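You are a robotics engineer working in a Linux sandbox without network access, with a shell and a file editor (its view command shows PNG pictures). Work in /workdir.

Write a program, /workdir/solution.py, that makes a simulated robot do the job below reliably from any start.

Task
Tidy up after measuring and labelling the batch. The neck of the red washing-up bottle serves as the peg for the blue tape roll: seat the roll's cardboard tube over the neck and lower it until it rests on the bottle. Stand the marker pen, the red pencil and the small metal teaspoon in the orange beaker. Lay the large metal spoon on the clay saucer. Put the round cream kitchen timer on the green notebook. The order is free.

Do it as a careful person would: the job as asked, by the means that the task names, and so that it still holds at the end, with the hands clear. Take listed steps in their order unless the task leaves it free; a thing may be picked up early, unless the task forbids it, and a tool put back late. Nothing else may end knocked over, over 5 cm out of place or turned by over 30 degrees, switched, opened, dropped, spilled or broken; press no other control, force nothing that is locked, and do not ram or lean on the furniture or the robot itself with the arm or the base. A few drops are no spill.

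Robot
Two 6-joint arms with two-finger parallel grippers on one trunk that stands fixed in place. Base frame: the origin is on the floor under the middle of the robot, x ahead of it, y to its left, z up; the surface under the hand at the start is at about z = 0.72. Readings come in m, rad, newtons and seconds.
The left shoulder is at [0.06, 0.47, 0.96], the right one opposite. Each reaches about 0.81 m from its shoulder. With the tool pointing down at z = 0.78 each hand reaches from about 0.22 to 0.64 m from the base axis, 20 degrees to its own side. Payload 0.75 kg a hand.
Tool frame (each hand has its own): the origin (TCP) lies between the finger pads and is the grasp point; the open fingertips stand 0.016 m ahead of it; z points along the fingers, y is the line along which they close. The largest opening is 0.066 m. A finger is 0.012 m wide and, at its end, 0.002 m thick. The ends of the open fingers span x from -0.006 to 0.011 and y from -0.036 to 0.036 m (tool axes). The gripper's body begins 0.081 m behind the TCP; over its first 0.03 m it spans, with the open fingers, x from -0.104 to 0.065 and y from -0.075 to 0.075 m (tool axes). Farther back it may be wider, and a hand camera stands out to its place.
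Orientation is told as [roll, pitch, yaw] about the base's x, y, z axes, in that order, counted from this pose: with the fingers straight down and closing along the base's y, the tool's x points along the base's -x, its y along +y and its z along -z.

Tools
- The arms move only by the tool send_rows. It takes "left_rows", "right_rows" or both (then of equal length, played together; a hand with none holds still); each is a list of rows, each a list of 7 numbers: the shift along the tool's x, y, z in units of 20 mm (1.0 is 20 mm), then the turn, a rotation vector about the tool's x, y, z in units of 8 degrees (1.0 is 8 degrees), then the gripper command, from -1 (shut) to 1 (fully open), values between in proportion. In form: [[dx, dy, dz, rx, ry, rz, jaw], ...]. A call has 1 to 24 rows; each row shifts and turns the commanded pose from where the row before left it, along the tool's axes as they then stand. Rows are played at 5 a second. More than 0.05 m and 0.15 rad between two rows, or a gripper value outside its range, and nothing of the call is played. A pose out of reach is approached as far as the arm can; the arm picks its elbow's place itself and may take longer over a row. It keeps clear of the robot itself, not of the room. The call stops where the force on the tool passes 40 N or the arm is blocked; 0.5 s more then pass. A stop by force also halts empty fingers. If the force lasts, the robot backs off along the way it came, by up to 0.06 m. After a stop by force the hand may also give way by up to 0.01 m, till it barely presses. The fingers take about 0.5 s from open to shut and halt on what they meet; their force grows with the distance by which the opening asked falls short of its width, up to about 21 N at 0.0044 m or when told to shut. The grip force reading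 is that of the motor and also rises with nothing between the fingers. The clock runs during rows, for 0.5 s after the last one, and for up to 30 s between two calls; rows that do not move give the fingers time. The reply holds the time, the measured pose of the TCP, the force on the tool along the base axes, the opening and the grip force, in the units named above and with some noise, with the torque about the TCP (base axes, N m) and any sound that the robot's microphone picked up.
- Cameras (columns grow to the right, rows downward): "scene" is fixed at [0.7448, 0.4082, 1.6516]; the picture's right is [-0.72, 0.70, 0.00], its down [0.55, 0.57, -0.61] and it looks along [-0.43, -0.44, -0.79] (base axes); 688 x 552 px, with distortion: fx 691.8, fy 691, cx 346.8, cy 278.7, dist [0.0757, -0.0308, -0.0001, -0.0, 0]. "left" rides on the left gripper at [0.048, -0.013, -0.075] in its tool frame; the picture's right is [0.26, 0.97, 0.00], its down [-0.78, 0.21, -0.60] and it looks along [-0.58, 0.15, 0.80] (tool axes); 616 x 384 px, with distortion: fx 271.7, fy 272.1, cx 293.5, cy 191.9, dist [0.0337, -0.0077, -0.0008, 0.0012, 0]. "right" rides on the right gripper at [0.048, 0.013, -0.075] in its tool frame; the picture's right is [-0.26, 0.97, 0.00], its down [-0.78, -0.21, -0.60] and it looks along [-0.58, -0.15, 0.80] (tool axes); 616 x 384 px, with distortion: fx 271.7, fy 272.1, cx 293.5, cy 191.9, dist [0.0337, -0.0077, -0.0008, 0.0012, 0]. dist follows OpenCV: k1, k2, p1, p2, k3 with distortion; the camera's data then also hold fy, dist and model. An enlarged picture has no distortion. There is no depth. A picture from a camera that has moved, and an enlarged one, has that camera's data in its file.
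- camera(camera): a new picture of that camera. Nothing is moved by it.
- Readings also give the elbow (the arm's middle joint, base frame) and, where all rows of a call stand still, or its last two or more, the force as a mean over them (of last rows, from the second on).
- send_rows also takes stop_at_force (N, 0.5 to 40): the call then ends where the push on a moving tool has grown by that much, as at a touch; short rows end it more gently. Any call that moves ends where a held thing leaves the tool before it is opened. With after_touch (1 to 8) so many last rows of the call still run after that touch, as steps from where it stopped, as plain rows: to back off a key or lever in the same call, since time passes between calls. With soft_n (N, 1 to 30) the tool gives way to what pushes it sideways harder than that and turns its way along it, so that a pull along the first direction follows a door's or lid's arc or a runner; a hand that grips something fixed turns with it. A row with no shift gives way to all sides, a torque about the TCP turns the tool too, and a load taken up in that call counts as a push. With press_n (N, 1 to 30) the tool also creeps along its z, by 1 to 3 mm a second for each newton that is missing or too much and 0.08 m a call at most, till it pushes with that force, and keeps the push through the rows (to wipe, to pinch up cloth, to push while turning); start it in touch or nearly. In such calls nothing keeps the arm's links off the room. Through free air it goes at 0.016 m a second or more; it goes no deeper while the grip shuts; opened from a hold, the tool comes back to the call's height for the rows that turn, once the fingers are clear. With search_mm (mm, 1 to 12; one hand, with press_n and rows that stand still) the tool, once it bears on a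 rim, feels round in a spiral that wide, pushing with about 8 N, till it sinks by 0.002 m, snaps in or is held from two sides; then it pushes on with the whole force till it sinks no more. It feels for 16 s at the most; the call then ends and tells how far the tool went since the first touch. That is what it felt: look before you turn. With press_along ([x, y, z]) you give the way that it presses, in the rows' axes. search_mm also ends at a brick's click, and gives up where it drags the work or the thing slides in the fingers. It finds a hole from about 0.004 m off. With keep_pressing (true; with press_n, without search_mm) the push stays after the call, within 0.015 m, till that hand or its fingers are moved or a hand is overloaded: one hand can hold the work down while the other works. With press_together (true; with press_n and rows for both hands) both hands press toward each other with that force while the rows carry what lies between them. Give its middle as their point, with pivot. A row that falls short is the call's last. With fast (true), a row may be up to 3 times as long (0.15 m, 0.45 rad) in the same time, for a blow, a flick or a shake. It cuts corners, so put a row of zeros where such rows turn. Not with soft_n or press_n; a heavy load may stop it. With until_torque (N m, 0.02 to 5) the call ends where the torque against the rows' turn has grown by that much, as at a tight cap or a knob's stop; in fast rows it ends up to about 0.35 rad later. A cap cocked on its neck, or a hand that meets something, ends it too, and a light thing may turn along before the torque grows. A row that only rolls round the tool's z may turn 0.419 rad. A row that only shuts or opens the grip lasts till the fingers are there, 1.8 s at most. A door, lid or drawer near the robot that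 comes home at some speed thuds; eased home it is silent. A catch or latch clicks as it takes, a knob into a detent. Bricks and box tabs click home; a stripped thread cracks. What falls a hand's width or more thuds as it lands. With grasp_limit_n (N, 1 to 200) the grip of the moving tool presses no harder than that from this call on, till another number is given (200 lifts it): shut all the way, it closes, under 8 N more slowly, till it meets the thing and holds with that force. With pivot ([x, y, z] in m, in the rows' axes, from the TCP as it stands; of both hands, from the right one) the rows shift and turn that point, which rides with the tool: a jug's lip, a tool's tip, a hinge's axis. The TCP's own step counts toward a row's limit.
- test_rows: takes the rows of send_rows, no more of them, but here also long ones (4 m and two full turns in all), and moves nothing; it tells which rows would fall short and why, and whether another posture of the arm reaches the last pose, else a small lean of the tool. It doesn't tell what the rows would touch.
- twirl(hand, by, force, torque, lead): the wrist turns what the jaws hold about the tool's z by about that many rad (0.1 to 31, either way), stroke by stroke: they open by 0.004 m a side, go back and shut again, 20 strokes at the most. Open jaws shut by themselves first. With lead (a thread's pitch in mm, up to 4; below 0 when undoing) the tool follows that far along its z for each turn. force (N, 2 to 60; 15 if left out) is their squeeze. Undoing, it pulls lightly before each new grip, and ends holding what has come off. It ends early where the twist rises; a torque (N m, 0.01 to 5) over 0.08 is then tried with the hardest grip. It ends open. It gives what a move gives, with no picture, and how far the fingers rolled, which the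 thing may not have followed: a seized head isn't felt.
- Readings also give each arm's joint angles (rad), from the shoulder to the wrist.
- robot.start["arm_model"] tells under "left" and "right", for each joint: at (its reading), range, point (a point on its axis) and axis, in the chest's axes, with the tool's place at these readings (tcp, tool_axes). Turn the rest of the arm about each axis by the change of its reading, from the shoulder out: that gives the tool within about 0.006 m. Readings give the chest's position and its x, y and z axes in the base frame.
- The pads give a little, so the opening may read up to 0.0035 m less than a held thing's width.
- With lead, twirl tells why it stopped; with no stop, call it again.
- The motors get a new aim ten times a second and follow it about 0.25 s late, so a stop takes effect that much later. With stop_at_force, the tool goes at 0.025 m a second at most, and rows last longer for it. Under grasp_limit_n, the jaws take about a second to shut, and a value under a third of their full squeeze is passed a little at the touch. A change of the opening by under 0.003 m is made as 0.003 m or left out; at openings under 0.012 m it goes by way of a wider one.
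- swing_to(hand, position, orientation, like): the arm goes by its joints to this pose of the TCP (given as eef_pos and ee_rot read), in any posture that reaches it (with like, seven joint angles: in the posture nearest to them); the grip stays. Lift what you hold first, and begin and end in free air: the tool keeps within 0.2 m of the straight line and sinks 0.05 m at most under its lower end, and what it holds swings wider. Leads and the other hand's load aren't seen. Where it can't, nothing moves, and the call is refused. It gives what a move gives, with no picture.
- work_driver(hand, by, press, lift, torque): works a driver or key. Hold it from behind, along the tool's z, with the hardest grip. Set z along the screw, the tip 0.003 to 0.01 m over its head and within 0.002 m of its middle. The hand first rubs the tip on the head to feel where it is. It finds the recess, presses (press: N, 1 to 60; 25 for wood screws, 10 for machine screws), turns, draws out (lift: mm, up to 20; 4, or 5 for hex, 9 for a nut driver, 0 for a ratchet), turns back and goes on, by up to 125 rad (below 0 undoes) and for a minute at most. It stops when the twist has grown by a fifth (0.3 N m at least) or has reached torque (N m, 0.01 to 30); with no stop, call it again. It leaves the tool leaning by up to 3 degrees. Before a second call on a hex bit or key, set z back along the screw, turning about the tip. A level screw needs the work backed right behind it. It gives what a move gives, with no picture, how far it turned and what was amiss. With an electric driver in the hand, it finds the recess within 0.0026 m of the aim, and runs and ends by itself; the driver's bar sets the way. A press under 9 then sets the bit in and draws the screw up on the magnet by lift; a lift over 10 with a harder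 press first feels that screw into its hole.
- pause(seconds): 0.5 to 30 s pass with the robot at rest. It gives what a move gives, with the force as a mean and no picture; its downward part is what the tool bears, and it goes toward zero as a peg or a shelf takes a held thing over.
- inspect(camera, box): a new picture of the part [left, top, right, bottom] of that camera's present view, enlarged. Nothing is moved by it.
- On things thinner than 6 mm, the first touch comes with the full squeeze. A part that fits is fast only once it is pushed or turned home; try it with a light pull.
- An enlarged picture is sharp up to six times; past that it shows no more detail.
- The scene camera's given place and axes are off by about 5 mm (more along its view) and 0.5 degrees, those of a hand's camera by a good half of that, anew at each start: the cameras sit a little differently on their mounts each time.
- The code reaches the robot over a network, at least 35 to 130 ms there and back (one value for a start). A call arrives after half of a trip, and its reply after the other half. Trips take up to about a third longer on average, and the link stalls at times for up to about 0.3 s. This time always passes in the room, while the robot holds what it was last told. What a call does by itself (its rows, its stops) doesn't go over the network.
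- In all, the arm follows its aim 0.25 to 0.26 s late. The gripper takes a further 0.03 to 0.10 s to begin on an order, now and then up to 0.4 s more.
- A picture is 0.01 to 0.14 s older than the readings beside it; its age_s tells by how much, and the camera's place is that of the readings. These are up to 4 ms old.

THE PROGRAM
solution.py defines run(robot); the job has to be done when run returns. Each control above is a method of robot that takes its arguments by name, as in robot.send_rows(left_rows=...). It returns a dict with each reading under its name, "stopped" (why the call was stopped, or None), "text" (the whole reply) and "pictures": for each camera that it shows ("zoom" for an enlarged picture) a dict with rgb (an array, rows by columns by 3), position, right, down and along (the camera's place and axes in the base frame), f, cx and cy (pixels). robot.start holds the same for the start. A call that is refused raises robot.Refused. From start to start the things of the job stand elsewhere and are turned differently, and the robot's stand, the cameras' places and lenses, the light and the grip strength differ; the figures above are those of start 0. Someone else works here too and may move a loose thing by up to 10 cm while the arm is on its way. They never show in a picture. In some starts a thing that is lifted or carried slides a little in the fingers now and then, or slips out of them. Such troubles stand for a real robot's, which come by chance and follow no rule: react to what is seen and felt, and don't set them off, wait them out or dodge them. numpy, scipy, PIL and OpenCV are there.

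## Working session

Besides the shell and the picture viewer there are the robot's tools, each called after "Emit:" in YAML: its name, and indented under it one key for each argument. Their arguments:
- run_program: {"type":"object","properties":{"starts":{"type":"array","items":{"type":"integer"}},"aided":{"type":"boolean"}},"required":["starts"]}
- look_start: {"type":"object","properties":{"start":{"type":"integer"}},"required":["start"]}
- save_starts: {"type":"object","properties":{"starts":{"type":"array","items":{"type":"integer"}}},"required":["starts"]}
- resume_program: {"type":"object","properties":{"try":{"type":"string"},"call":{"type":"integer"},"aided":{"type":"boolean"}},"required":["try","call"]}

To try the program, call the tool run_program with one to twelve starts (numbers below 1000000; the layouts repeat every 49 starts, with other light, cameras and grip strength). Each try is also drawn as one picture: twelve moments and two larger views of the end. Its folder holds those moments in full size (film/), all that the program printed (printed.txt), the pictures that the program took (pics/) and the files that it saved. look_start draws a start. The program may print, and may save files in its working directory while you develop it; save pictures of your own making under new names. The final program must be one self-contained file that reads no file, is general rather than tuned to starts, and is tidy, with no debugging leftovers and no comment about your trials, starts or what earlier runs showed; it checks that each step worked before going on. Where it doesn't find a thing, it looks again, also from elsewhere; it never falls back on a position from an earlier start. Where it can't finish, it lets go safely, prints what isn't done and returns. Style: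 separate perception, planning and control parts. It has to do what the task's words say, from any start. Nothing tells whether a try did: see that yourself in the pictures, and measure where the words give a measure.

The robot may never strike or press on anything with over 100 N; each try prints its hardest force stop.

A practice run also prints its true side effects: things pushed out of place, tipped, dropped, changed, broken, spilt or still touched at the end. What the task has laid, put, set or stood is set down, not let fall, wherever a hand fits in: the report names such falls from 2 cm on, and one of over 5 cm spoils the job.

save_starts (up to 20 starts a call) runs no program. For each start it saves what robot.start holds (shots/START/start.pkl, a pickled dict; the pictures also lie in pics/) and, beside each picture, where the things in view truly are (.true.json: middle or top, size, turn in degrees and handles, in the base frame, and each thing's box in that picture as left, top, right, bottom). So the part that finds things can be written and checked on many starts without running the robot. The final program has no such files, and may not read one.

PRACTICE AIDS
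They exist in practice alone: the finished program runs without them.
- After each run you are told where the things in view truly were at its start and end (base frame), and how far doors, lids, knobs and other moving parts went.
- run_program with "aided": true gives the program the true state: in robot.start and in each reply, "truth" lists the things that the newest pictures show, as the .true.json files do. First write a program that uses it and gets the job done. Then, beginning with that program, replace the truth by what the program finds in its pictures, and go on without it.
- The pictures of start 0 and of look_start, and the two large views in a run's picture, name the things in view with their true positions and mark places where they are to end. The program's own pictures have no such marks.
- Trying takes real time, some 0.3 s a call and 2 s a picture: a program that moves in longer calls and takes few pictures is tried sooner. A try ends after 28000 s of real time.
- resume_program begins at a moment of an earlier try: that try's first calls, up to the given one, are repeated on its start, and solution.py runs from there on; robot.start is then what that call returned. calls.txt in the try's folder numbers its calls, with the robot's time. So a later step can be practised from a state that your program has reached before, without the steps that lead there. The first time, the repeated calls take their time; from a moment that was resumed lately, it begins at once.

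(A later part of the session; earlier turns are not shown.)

View /workdir/dev/m.png

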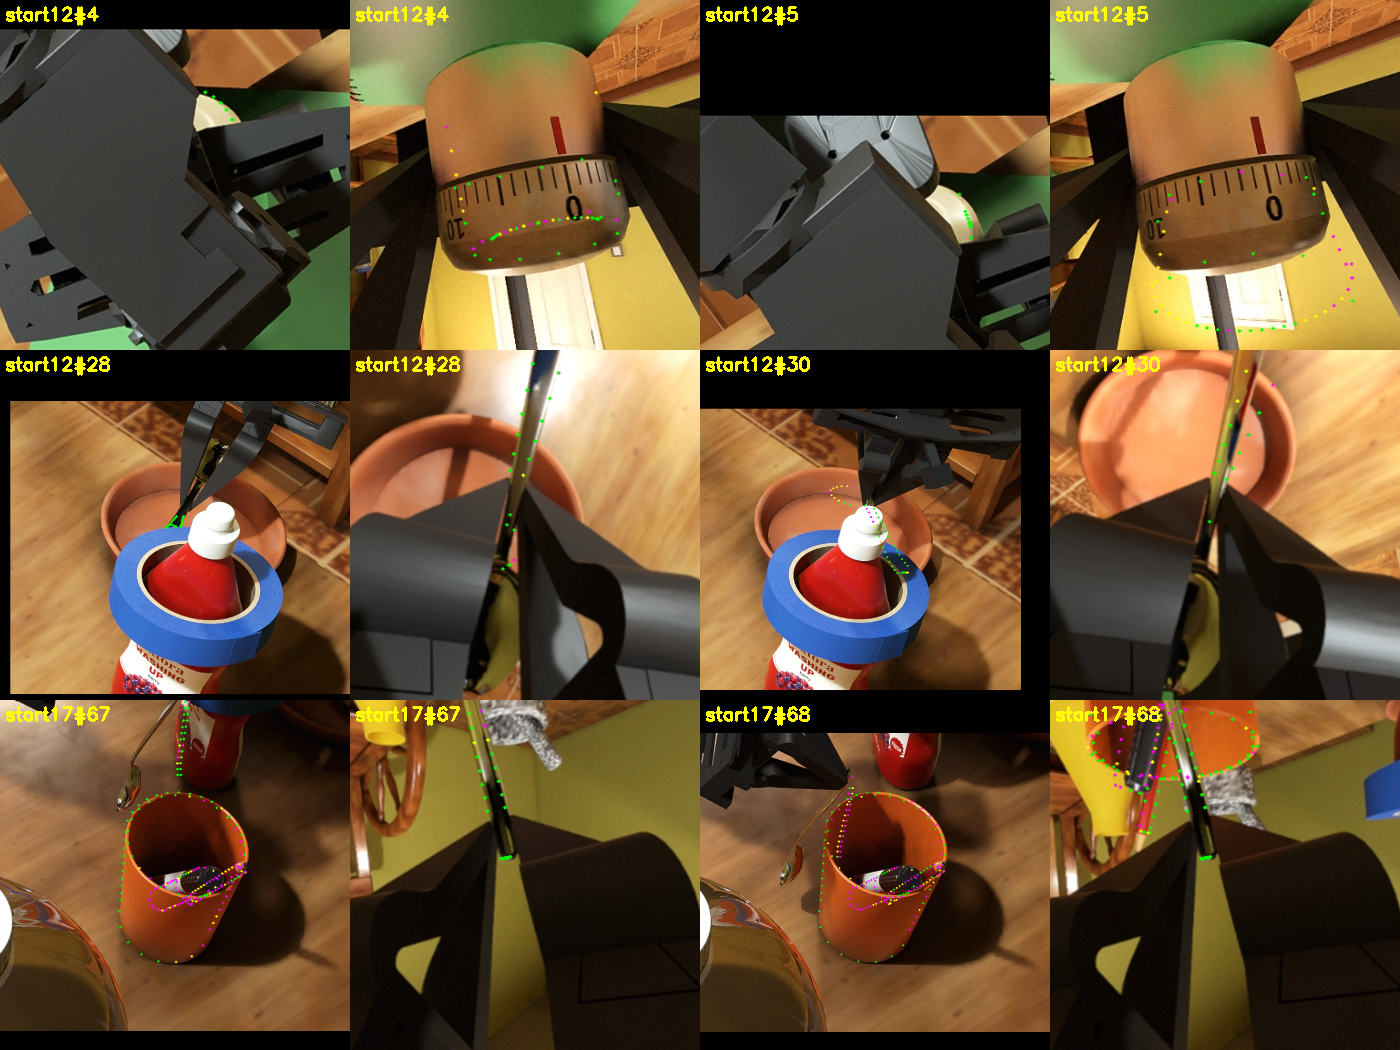

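```bash
cd /workdir && wc -l src/*.py dev/*.py && cat src/p0_head.py src/p1_kin.py src/p2_view.py
```

```text
   167 src/p0_head.py
   102 src/p1_kin.py
   316 src/p2_view.py
   336 src/p3_find.py
   163 src/p3_world.py
   126 src/p4_space.py
   320 src/p5_plan.py
   180 src/p6_ctrl.py
   283 src/p7_job.py
     8 dev/chk.py
    55 dev/collect.py
    86 dev/debug.py
   204 dev/e1.py
   221 dev/e2.py
   337 dev/e3.py
     7 dev/ed.py
    43 dev/fitk.py
    19 dev/geo.py
    29 dev/kin.py
    66 dev/lib.py
    30 dev/mkdata.py
    13 dev/mont.py
   106 dev/reg.py
    19 dev/show.py
    19 dev/t1.py
    16 dev/t10.py
    11 dev/t11.py
     9 dev/t12.py
     5 dev/t13.py
    12 dev/t14.py
    17 dev/t15.py
    12 dev/t16.py
    11 dev/t17.py
    20 dev/t18.py
    13 dev/t19.py
    27 dev/t2.py
    11 dev/t20.py
    19 dev/t21.py
     4 dev/t22.py
    19 dev/t23.py
    22 dev/t24.py
    14 dev/t25.py
     8 dev/t26.py
    20 dev/t27.py
    15 dev/t28.py
    19 dev/t29.py
    27 dev/t3.py
    19 dev/t30.py
    13 dev/t31.py
    22 dev/t32.py
     6 dev/t4.py
    14 dev/t5.py
    20 dev/t6.py
    15 dev/t7.py
    11 dev/t8.py
    26 dev/t9.py
  3732 total
"""Tidy the table: tape roll on the bottle, pens and teaspoon in the beaker, spoon on the saucer, timer on the notebook."""
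from copy import copy
from dataclasses import dataclass, field, replace
from itertools import product

import cv2
import numpy as np
from scipy.optimize import least_squares
from scipy.sparse.csgraph import dijkstra
from scipy.spatial.transform import Rotation

TABLE = 0.72
SIDES = ("left", "right")
EX, EY, UP = np.eye(3)
DOWN = np.diag([-1.0, 1.0, -1.0])


class Trouble(Exception):
    """A step did not work out; the job looks again and retries."""


class Stopped(Trouble):
    """The robot ended a move early."""


# ======================================================================================
# Geometry
# ======================================================================================

def turn(axis, angle):
    """Rotation matrices about the x (0), y (1) or z (2) axis for any array of angles."""
    angle = np.asarray(angle, float)
    i, j = (axis + 1) % 3, (axis + 2) % 3
    R = np.zeros(angle.shape + (3, 3))
    R[..., axis, axis] = 1
    R[..., i, i] = R[..., j, j] = np.cos(angle)
    R[..., j, i] = np.sin(angle)
    R[..., i, j] = -np.sin(angle)
    return R


def from_rotvec(v):
    return Rotation.from_rotvec(v).as_matrix()


def to_rotvec(R):
    return Rotation.from_matrix(R).as_rotvec()


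def wrap(angle):
    return (angle + np.pi) % (2 * np.pi) - np.pi


def norm(v):
    return np.linalg.norm(v, axis=-1)


def unit(v):
    return v / np.maximum(norm(v), 1e-12)[..., None]


def bearing(v):
    return np.arctan2(v[..., 1], v[..., 0])


def pose(R, p):
    """Homogeneous 4 x 4 poses from rotations and positions (broadcast)."""
    R, p = np.asarray(R, float), np.asarray(p, float)
    T = np.zeros(np.broadcast_shapes(R.shape[:-2], p.shape[:-1]) + (4, 4))
    T[..., :3, :3], T[..., :3, 3], T[..., 3, 3] = R, p, 1
    return T


def shift(p):
    return pose(np.eye(3), p)


def inverse(T):
    Rt = np.swapaxes(T[..., :3, :3], -1, -2)
    return pose(Rt, -(Rt @ T[..., :3, 3:])[..., 0])


def apply(T, points):
    """Points (n, 3) carried by poses (..., 4, 4), giving (..., n, 3)."""
    return points @ np.swapaxes(T[..., :3, :3], -1, -2) + T[..., None, :3, 3]


def nudged(T, twist):
    """The pose turned about its own origin and shifted, both along the base axes."""
    return pose(from_rotvec(twist[:3]) @ T[:3, :3], T[:3, 3] + twist[3:])


def twist_between(A, B):
    """The twist that nudges pose A into pose B."""
    spin = to_rotvec(B[..., :3, :3] @ np.swapaxes(A[..., :3, :3], -1, -2))
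    return np.concatenate([spin, B[..., :3, 3] - A[..., :3, 3]], -1)


def tool_axes(heading, lean, spin=0.0):
    """Tool axes that lean from straight down toward a heading, spun about the fingers."""
    return turn(2, heading) @ turn(1, -np.asarray(lean, float)) @ DOWN @ turn(2, spin)


def combinations(*values):
    """Every combination of the given values, as one flat array for each of them."""
    return [g.ravel() for g in np.meshgrid(*values, indexing="ij")]


def level_vector(length, angle):
    return np.stack(np.broadcast_arrays(length * np.cos(angle), length * np.sin(angle), 0.0), -1)


def circle(count):
    return level_vector(1.0, np.linspace(0, 2 * np.pi, count, endpoint=False))


def prism(at, low, high, radius, hole=0.0, half=(0.0, 0.0), yaw=0.0, skin=0.0):
    """An upright solid: a rectangle grown by a radius, hollow out to the radius of its hole, with a skin all round."""
    return [at[0], at[1], yaw, half[0], half[1], radius, hole or -1.0, skin, low, high]


def as_prisms(balls):
    return [prism((x, y), z, z, 0.0, skin=radius) for x, y, z, radius in balls]


def carried(T, balls):
    """Balls (x, y, z, radius) carried by poses (..., 4, 4)."""
    centres = apply(T, balls[:, :3])
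    return np.concatenate([centres, np.broadcast_to(balls[:, 3:], centres.shape[:-1] + (1,))], -1)


def distance_to(prisms, points):
    """Signed distance from points (..., 3) to the nearest prism, up to 0.12 m."""
    nearest = np.full(points.shape[:-1], 0.12, np.float32)
    x, y, z = (np.ascontiguousarray(points[..., k], np.float32) for k in range(3))
    first, last = np.array([[v.min(initial=9), v.max(initial=-9)] for v in (x, y, z)]).T
    for px, py, yaw, half_x, half_y, radius, hole, skin, low, high in np.float32(prisms):
        beside = np.maximum(first - [px, py, high], [px, py, low] - last) - skin
        if max(beside[:2].max() - radius - half_x - half_y, beside[2]) > 0.12:
            continue
        dx, dy = x - px, y - py
        if half_x or half_y:
            c, s = np.cos(yaw), np.sin(yaw)
            dx, dy = np.maximum(np.abs(c * dx + s * dy) - half_x, 0), np.maximum(np.abs(c * dy - s * dx) - half_y, 0)
        out = np.sqrt(dx * dx + dy * dy)
        side, up = np.maximum(out - radius, hole - out), np.maximum(low - z, z - high)
        outside = np.sqrt(np.maximum(side, 0) ** 2 + np.maximum(up, 0) ** 2)
        np.minimum(nearest, outside + np.minimum(np.maximum(side, up), 0) - skin, out=nearest)
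    return nearest


def corners_of(prisms):
    """Points round the top and bottom edges of prisms."""
    points, ring = [], circle(24)
    for x, y, yaw, half_x, half_y, radius, _, skin, low, high in prisms:
        edge = (ring * (radius + skin) + np.sign(ring + 1e-9) * [half_x, half_y, 0]) @ turn(2, yaw).T
        points += [edge + [x, y, low - skin], edge + [x, y, high + skin]]
    return np.vstack(points)


def placed(prisms, T):
    """Prisms given in a thing's own frame, with the thing at pose T."""
    prisms = np.array(prisms, float)
    centres = apply(T, np.c_[prisms[:, :2], prisms[:, 8:].mean(1)])
    prisms[:, 8:] += (centres[:, 2] - prisms[:, 8:].mean(1))[:, None]
    prisms[:, :2], prisms[:, 2] = centres[:, :2], prisms[:, 2] + bearing(T[:3, 0])
    return prisms.tolist()

# ======================================================================================
# Robot model
# ======================================================================================

FULL_OPENING = 0.066
EMPTY = 0.0005      # jaws that shut further than this hold nothing
TIP = 0.016


class Kinematics:
    """One arm. The errors hold joint offsets, base shift and tilt, link lengths, sag and the camera's mount."""

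    UPPER, FORE, TOOL = np.array([0.0595, 0.0, 0.3]), 0.3, 0.1997
    LOW = np.array([-1.9, -1.6, 0.42, -2.98, -1.7, -2.98])
    HIGH = np.array([1.9, 1.17, 2.9, 2.98, 2.1, 2.98])
    ERROR_COUNT = 23

    def __init__(self, shoulder, errors=None):
        e = np.zeros(self.ERROR_COUNT) if errors is None else errors
        self.shoulder = np.asarray(shoulder, float)
        self.offsets = e[:6]
        self.base = pose(from_rotvec([e[9], e[10], 0]), self.shoulder + e[6:9])
        self.upper = self.UPPER * (1 + e[11] / norm(self.UPPER))
        self.fore = self.FORE + e[12]
        self.give = e[13:17]
        self.mount = e[17:23]

    def sag(self, q):
        """Extra bend of the joints under the arm's own weight."""
        upper, fore = np.sin(q[..., 1] + 0.2), np.sin(q[..., 1] + q[..., 2])
        along = np.cos(q[..., 1] + q[..., 2])
        hand = fore * np.cos(q[..., 4]) + along * np.sin(q[..., 4]) * np.cos(q[..., 3])
        roll = -fore * np.sin(q[..., 4]) * np.sin(q[..., 3])
        pitch = fore * np.cos(q[..., 4]) * np.cos(q[..., 3]) + along * np.sin(q[..., 4])
        elbow = fore + 0.2 * hand
        bend = np.zeros(q.shape)
        bend[..., 1:5] = np.stack([1.6 * upper + elbow, elbow, roll, pitch], -1) * self.give
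        return bend

    def chain(self, q):
        """Elbow, wrist and tool pose for joint readings (..., 6)."""
        q = np.asarray(q, float) + self.offsets
        q = q + self.sag(q)
        R = self.base[:3, :3] @ turn(2, q[..., 0]) @ turn(1, q[..., 1])
        elbow = self.base[:3, 3] + R @ self.upper
        R = R @ turn(1, q[..., 2])
        wrist = elbow + R[..., 2] * self.fore
        R = R @ turn(2, q[..., 3]) @ turn(1, q[..., 4]) @ turn(2, q[..., 5])
        return elbow, wrist, pose(R, wrist + R[..., 2] * self.TOOL)

    def forward(self, q):
        return self.chain(q)[2]

    def solve(self, T):
        """Both wrist postures (..., 2, 6) that reach the poses; out of reach gives an overstretched elbow."""
        T = inverse(self.base) @ T
        w = T[..., :3, 3] - T[..., :3, 2] * self.TOOL
        out, a, b = np.hypot(w[..., 0], w[..., 1]), norm(self.upper), self.fore
        stretch = (norm(w) ** 2 - a * a - b * b) / (2 * a * b)
        bend = np.arccos(np.clip(stretch, -1, 1)) - np.clip(stretch - 1, 0, 2)
        crank = np.arctan2(self.upper[0], self.upper[2])
        q0 = np.arctan2(w[..., 1], w[..., 0])
        q1 = np.arctan2(out, w[..., 2]) - np.arctan2(b * np.sin(bend), a + b * np.cos(bend)) - crank
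        q2 = bend + crank
        M = np.swapaxes(turn(2, q0) @ turn(1, q1 + q2), -1, -2) @ T[..., :3, :3]
        q3, q5 = np.arctan2(M[..., 1, 2], M[..., 0, 2]), np.arctan2(M[..., 2, 1], -M[..., 2, 0])
        q4 = np.arccos(np.clip(M[..., 2, 2], -1, 1))
        q = np.stack([np.stack([q0, q1, q2, q3, q4, q5], -1),
                      np.stack([q0, q1, q2, q3 + np.pi, -q4, q5 + np.pi], -1)], -2)
        return wrap(q - self.sag(q) - self.offsets)

    def solve_near(self, T, near):
        """The posture next to a given one that reaches the pose, counted on from it without jumps."""
        step = wrap(self.solve(T) - np.asarray(near)[..., None, :])
        best = np.abs(step).sum(-1).argmin(-1)
        return near + np.take_along_axis(step, best[..., None, None], -2)[..., 0, :]

    def margin(self, q):
        """How far the joints are from their limits (rad); below zero is out of reach."""
        return np.minimum(q - self.LOW, self.HIGH - q).min(-1)

    def jacobian(self, q):
        T = self.forward(np.vstack([q, q + 1e-4 * np.eye(6)]))
        return np.array([twist_between(T[0], B) for B in T[1:]]).T / 1e-4


def hand_balls(side, opening):
    """Balls (x, y, z, radius) in the tool frame that cover the fingers, and those for the rest of the hand."""
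    fingers = []
    for back, sign in product((0.002, 0.009, 0.018, 0.029, 0.042, 0.056, 0.07), (-1, 1)):
        radius = min(0.001 + 0.17 * back, 0.011)
        half_width = 0.0053 + 0.31 * back - radius
        y = sign * (opening / 2 + 0.085 * back + radius)
        fingers += [(0.002 + k * half_width, y, TIP - back, radius) for k in (-1, 0, 1)]
    body = [(x, y, -0.091, 0.017) for x in (-0.011, 0.011) for y in np.linspace(-0.064, 0.064, 7)]
    body += [(0.051, -0.013 if side == "left" else 0.013, -0.084, 0.016), (0.03, 0, -0.09, 0.014),
             (-0.008, 0, -0.115, 0.036), (-0.05, 0, -0.122, 0.02), (-0.075, 0, -0.12, 0.027),
             (-0.092, -0.01, -0.108, 0.021), (-0.092, 0.01, -0.108, 0.021),
             (0, 0, -0.155, 0.04), (0, 0, -0.2, 0.038)]
    return np.array(fingers), np.array(body)



# ======================================================================================
# Perception: cameras
# ======================================================================================

def told_pose(picture):
    """A camera's pose as its picture reports it."""
    axes = np.array([picture["right"], picture["down"], picture["along"]], float).T
    return pose(Rotation.from_matrix(axes).as_matrix(), picture["position"])


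def meet_plane(T, rays, z):
    """Where rays, given in the frame of a camera with pose T, meet a level plane."""
    d = rays @ T[:3, :3].T
    return T[:3, 3] + d * ((z - T[2, 3]) / np.minimum(d[..., 2], -1e-3))[..., None]


class View:
    """A picture with its lens, the best known pose of its camera and how far out each pixel sees."""

    def __init__(self, picture, T):
        self.rgb, self.T = picture["rgb"], T
        self.focal = np.array([picture["f"], picture.get("fy", picture["f"])])
        self.centre = np.array([picture["cx"], picture["cy"]])
        self.lens = np.array(picture.get("dist", np.zeros(5)), float)
        self.size = np.array(self.rgb.shape[1::-1])
        self.tones = cv2.GaussianBlur(np.log(self.rgb.astype(np.float32) + 12), (0, 0), 0.7)
        self.range = np.where((self.rgb[..., 0] > 0) | ("dist" in picture), 9, 0).astype(np.float32)

    @property
    def eye(self):
        return self.T[:3, 3]

    def project(self, points):
        """Pixels of points in the base frame; what is behind or far beside the camera lands outside."""
        x, y, z = np.float32(self.T[:3, :3].T) @ (np.float32(points).reshape(-1, 3) - np.float32(self.eye)).T
        ahead = z > 0.3 * np.sqrt(x * x + y * y)
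        z[~ahead] = 1
        x, y = x / z, y / z
        if self.lens.any():
            k1, k2, p1, p2 = self.lens[:4].tolist()
            r2 = np.minimum(x * x + y * y, 3)
            gain = 1 + r2 * (k1 + k2 * r2) + 2 * p1 * y + 2 * p2 * x
            x, y = x * gain + p2 * r2, y * gain + p1 * r2
        pixels = np.stack([v * float(f) + float(c) for v, f, c in zip((x, y), self.focal, self.centre)], -1)
        pixels[~ahead] = -1e3
        return pixels.reshape(points.shape[:-1] + (2,))

    def rays(self, pixels):
        """Unit directions in the base frame through pixels (n, 2)."""
        flat = cv2.undistortPoints(((pixels - self.centre) / self.focal)[:, None], np.eye(3), self.lens)[:, 0]
        return unit(np.c_[flat, np.ones(len(flat))]) @ self.T[:3, :3].T

    def hide(self, balls):
        """Mask what these balls (x, y, z, radius) cover."""
        offset = balls[:, :3] - self.eye
        apart = norm(offset) > balls[:, 3] + 0.01
        spread = np.arcsin(balls[apart, 3] / norm(offset[apart])) + 4 / self.focal[0]
        columns, rows = np.meshgrid(*(np.arange(2, n, 4) for n in self.size))
        rays = np.float32(self.rays(np.c_[columns.ravel(), rows.ravel()]))
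        free = (rays @ np.float32(unit(offset[apart]).T) < np.float32(np.cos(spread))).all(1).reshape(rows.shape)
        self.range *= cv2.resize(free.astype(np.uint8), tuple(self.size), interpolation=cv2.INTER_NEAREST)

    def cover(self, points):
        """The pixels within the outline of a convex solid, given by its outer points."""
        pixels, cover = self.project(points), np.zeros(self.range.shape, np.uint8)
        if (pixels[:, 0] > -999).all():
            cv2.fillConvexPoly(cover, cv2.convexHull(np.int32(pixels)), 1)
        return cover

    def blocked_by(self, solids):
        """This view without what lies in or behind some solids."""
        view = copy(self)
        view.range = self.range.copy()
        for points in solids:
            cover = self.cover(points)
            left, top, width, height = cv2.boundingRect(cover)
            part = np.s_[top:top + height, left:left + width]
            np.minimum(view.range[part], norm(points[:, :2] - self.eye[:2]).min(), out=view.range[part], where=cover[part] > 0)
        return view

    def sample(self, image, points):
        """An image of this view read at points (..., 3), and whether each point can be seen."""
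        shape = points.shape[:-1]
        pixels = self.project(points).reshape(-1, 2)
        padded = np.pad(pixels, ((0, -len(pixels) % 1024), (0, 0))).reshape(-1, 1024, 2)
        values = cv2.remap(image, padded, None, cv2.INTER_LINEAR, borderMode=cv2.BORDER_REPLICATE)
        limit = cv2.remap(self.range, padded, None, cv2.INTER_NEAREST).ravel()[:len(pixels)].reshape(shape)
        values = values.reshape((-1,) + image.shape[2:])[:len(pixels)]
        out = np.hypot(points[..., 0] - float(self.eye[0]), points[..., 1] - float(self.eye[1]))
        return values.reshape(shape + image.shape[2:]), out < limit

    def sees(self, points):
        return self.sample(self.range, points)[1]


def stitched(pictures):
    """One picture from overlapping enlarged parts of a camera's view, brought to one scale and one exposure."""
    focal = pictures[0]["f"]
    scales = [focal / p["f"] for p in pictures]
    centres = [np.multiply([p["cx"], p["cy"]], s) for p, s in zip(pictures, scales)]
    centre = np.max(centres, axis=0)
    size = np.max([centre - c + np.multiply(p["rgb"].shape[1::-1], s) for p, c, s in zip(pictures, centres, scales)], 0)
    canvas = np.zeros((int(size[1]), int(size[0]), 3), np.float32)
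    for picture, own_centre, scale in zip(pictures, centres, scales):
        part = cv2.warpAffine(np.maximum(picture["rgb"], 1), np.c_[np.eye(2) * scale, centre - own_centre],
                              canvas.shape[1::-1], np.zeros(canvas.shape, np.uint8), cv2.INTER_LINEAR, cv2.BORDER_TRANSPARENT)
        covered = part[..., 0] > 0
        shared = covered & (canvas[..., 0] > 0)
        gain = canvas[shared].mean(0) / part[shared].mean(0) if shared.sum() > 500 else 1.0
        canvas[covered] = part[covered] * gain
    return dict(pictures[0], rgb=canvas, cx=centre[0], cy=centre[1])


def raster(low, high, step, z=TABLE):
    """Points (rows, columns, 3) on a level plane."""
    x, y = np.meshgrid(*(np.arange(a, b, step) for a, b in zip(low, high)), indexing="ij")
    return np.dstack([x, y, np.full(x.shape, z)])


def blur(image, seen, sigma):
    """Gaussian mean over the pixels that are seen."""
    mask = seen.astype(np.float32)
    share = np.maximum(cv2.GaussianBlur(mask, (0, 0), sigma), 1e-3)
    if image.ndim == 3:
        mask, share = mask[..., None], share[..., None]
    return cv2.GaussianBlur(image.astype(np.float32) * mask, (0, 0), sigma) / share


def changes(view, earlier, points):
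    """At which points a scene view differs from an earlier one by more than a soft shadow, and which of them both show."""
    feet = meet_plane(view.T, apply(inverse(view.T), points), TABLE)[:, :2]
    low = feet.min(0) - 0.012
    plane = raster(low, feet.max(0) + 0.012, 0.001)
    now, then = (cv2.GaussianBlur(tones, (0, 0), 1) - cv2.GaussianBlur(tones, (0, 0), 3)
                 for tones in (each.sample(each.tones, plane)[0] for each in (view, earlier)))
    apart, together = (cv2.GaussianBlur(power.sum(2), (0, 0), 2) for power in ((now - then) ** 2, now ** 2 + then ** 2))
    return (apart > 0.45 * together + 0.002)[tuple(np.int32((feet - low) / 0.001).T)], view.sees(points) & earlier.sees(points)


# ======================================================================================
# Perception: where the hands truly are
# ======================================================================================

class GrainMap:
    """The table's wood grain as the scene camera sees it. Hand pictures are matched against it."""

    HALF, STEP = 16, 0.001

    def __init__(self, view):
        self.camera = view.T.copy()
        self.points = raster((0.14, -0.7), (0.84, 0.5), self.STEP)
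        colour, seen = view.sample(view.rgb, self.points)
        self.seen = seen & (self.points[..., 0] > 0.19) & self.woody(colour)
        self.grain = self.texture(colour, self.seen)
        self.rays = apply(inverse(self.camera), self.points)

    @staticmethod
    def woody(colour):
        colour = colour.astype(np.float32)
        wood = (colour.max(2) > 45) & (colour[..., 0] >= colour[..., 1] - 8) & (colour[..., 0] > colour[..., 2] + 3)
        return cv2.erode(wood.astype(np.uint8), np.ones((3, 3), np.uint8)) > 0

    @staticmethod
    def texture(colour, seen):
        level = np.log(colour[..., 1].astype(np.float32) + colour[..., 2] + 20)
        detail = blur(level, seen, 1.0) - blur(level, seen, 3.5)
        return (detail / np.sqrt(blur(detail ** 2, seen, 6) + 1e-5) * seen).astype(np.float32)

    def match(self, view, scene, reach):
        """Rays of the hand's camera and of the scene camera to patches of grain that both show."""
        points = meet_plane(scene, self.rays, TABLE)
        colour, seen = view.sample(view.rgb, points)
        height = view.eye[2] - TABLE
        seen &= self.woody(colour) & (norm(points[..., :2] - view.eye[:2]) < max(2.0 * height, 0.25))
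        grain, half, span = self.texture(colour, seen), self.HALF, self.HALF + reach
        usable = cv2.blur((seen & self.seen).astype(np.float32), (2 * half, 2 * half)) > 0.72
        spots = np.argwhere(usable[span:-span:8, span:-span:8]) * 8 + span
        own, other = [], []
        for i, j in spots[::len(spots) // 500 + 1]:
            fit = cv2.matchTemplate(self.grain[i - span:i + span + 1, j - span:j + span + 1],
                                    grain[i - half:i + half + 1, j - half:j + half + 1], cv2.TM_CCOEFF_NORMED)
            a, b = np.unravel_index(fit.argmax(), fit.shape)
            if fit[a, b] > 0.45 and 0 < min(a, b) and max(a, b) < 2 * reach:
                peak = [a - reach + summit(fit[a - 1:a + 2, b]), b - reach + summit(fit[a, b - 1:b + 2]), 0]
                own.append(points[i, j])
                other.append(self.points[i, j] + np.multiply(peak, self.STEP))
        return (apply(inverse(view.T), np.reshape(own, (-1, 3))), apply(inverse(self.camera), np.reshape(other, (-1, 3))))

    def leave_out(self, points):
        """Do not match where a thing with these outer points covers the table."""
        cells = (meet_plane(self.camera, apply(inverse(self.camera), points), TABLE) - self.points[0, 0]) / self.STEP
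        cover = cv2.fillConvexPoly(np.zeros(self.seen.shape, np.uint8), cv2.convexHull(np.ascontiguousarray(cells[:, [1, 0]], np.int32)), 1)
        self.seen &= cv2.dilate(cover, np.ones((9, 9), np.uint8)) == 0
        self.grain *= self.seen

    def register(self, view, scene, doubt, least):
        """Matched rays, if the least number agree on one pose of the hand's camera. Doubt is its error in m."""
        view, start, twist, doubt = copy(view), view.T, np.zeros(6), max(doubt, 0.004)
        spread = np.r_[[doubt * 2.5] * 3, [doubt * 0.6] * 3]
        chance = np.random.default_rng(0)
        for reach in [r for r in (40, 24) if doubt > r / 4000] + [12, 5, 4]:
            own, other = self.match(view, scene, reach)
            if len(own) < 12:
                return None
            goal = meet_plane(scene, other, TABLE)

            def misses(x):
                return (meet_plane(nudged(start, x), own, TABLE) - goal)[:, :2] / 0.0005

            if reach > 10:
                miss = misses(twist)
                slope = np.stack([misses(twist + d) - miss for d in np.diag(spread) * 0.01], -1) * 100
                picks = chance.integers(len(own), size=(300, 3))
                A = slope[picks].reshape(-1, 6, 6)
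                At = np.swapaxes(A, 1, 2)
                steps = -np.linalg.solve(At @ A + np.eye(6), At @ miss[picks].reshape(-1, 6, 1))[..., 0]
                agree = (norm(miss + np.einsum("nij,kj->kni", slope, steps)) < 5).sum(1)
                twist = twist + steps[agree.argmax()] * spread
            twist = least_squares(lambda x: np.r_[misses(x).ravel(), x / spread], twist,
                                  x_scale=spread, loss="cauchy", f_scale=2).x
            view.T = nudged(start, twist)
        good = np.flatnonzero(norm(misses(twist)) < 2)
        if len(good) < max(least, 0.35 * len(own)):
            return None
        good = good[::max(5, len(good) // 60)]
        return own[good], other[good]


def summit(three):
    """Offset of the top of the parabola through three samples."""
    bend = three[0] + three[2] - 2 * three[1]
    return (three[0] - three[2]) / (2 * bend) if bend < -1e-9 else 0.0


class Calibration:
    """Fits the errors of both arms and of the scene camera to all matched hand pictures at once."""

    SCENE_SPREAD = np.r_[[0.006] * 3, [0.005] * 3]
    ARM_SPREAD = np.r_[0.018, 0.008, 0.008, 0.05, 0.03, 0.045, [0.0035] * 3, [0.005] * 2, [0.0015] * 2,
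                       [0.004] * 4, [0.004] * 3, [0.0035] * 3]
    LOOSE = np.r_[[0.0015] * 3, [0.0004] * 3]
    MATCH_NOISE = 0.0007

    def __init__(self, scene, shoulders, mounts):
        self.told_scene, self.shoulders, self.mounts = scene, shoulders, mounts
        self.spread = np.r_[self.SCENE_SPREAD, self.ARM_SPREAD, self.ARM_SPREAD]
        self.errors = np.zeros(len(self.spread))
        self.covariance = np.diag(self.spread ** 2)
        self.sightings = []

    def columns(self, side):
        return 6 + SIDES.index(side) * Kinematics.ERROR_COUNT + np.arange(Kinematics.ERROR_COUNT)

    @property
    def scene(self):
        return nudged(self.told_scene, self.errors[:6])

    def model(self, side):
        return Kinematics(self.shoulders[side], self.errors[self.columns(side)])

    def camera(self, side, q, change=0.0):
        if side == "scene":
            return self.scene
        model = Kinematics(self.shoulders[side], self.errors[self.columns(side)] + change)
        return model.forward(q) @ nudged(self.mounts[side], model.mount)

    def camera_slope(self, side, q):
        """How the pose of a hand's camera moves (n, 6) with each error of its arm, for postures (n, 6)."""
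        T = self.camera(side, q)
        moved = [self.camera(side, q, d) for d in 1e-5 * np.eye(Kinematics.ERROR_COUNT)]
        return np.stack([twist_between(T, M) for M in moved], -1) / 1e-5

    def doubt(self, side, q):
        """How far (m) a hand's camera may be from where it is thought to be, for one posture or many."""
        slope = np.zeros(q.shape[:-1] + (6, len(self.errors)))
        slope[..., self.columns(side)] = self.camera_slope(side, q)
        reach = self.camera(side, q)[..., :3, 3] - self.scene[:3, 3]
        slope[..., 2, 2] = slope[..., 3, 3] = slope[..., 4, 4] = -1
        slope[..., 3, 2], slope[..., 4, 2] = reach[..., 1], -reach[..., 0]
        variance = np.einsum("...ij,jk,...ik->...i", slope, self.covariance, slope)
        return np.sqrt(variance @ np.r_[[0.25 ** 2] * 3, [1.0] * 3])

    def add(self, side, q, own, other):
        self.sightings.append((side, q, own, other))
        for trusted in (1, 1, 0, 0):
            self.improve(trusted)

    def improve(self, trusted=0):
        """One Gauss-Newton step. Each picture may be slightly off on its own, and stray ones count less."""
        normal, gradient = np.diag(self.spread ** -2.0), self.errors / self.spread ** 2
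        for side in SIDES:
            mine = [s for s in self.sightings if s[0] == side]
            if not mine:
                continue
            q = np.array([s[1] for s in mine])
            for n, (T, slope, (_, _, own, other)) in enumerate(zip(self.camera(side, q), self.camera_slope(side, q), mine)):
                here, by_hand = self.footprint(T, own)
                there, by_scene = self.footprint(self.scene, other)
                J = np.zeros((len(here), len(self.errors)))
                J[:, :6], J[:, self.columns(side)] = -by_scene, by_hand @ slope
                loose = by_hand * self.LOOSE
                weight = np.linalg.inv(self.MATCH_NOISE ** 2 * np.eye(len(here)) + loose @ loose.T)
                if n < len(mine) - trusted:
                    weight /= max(1.0, norm(loose.T @ weight @ (here - there)) / 4) ** 2
                normal += J.T @ weight @ J
                gradient += J.T @ weight @ (here - there)
        self.covariance = np.linalg.inv(normal)
        self.errors = self.errors - self.covariance @ gradient

    @staticmethod
    def footprint(T, rays):
        """Where rays meet the table (flat x, y pairs), and how that moves with the camera's pose."""
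        at = [meet_plane(nudged(T, d), rays, TABLE)[:, :2].ravel() for d in np.vstack([np.zeros(6), 1e-6 * np.eye(6)])]
        return at[0], (np.array(at[1:]) - at[0]).T / 1e-6
```

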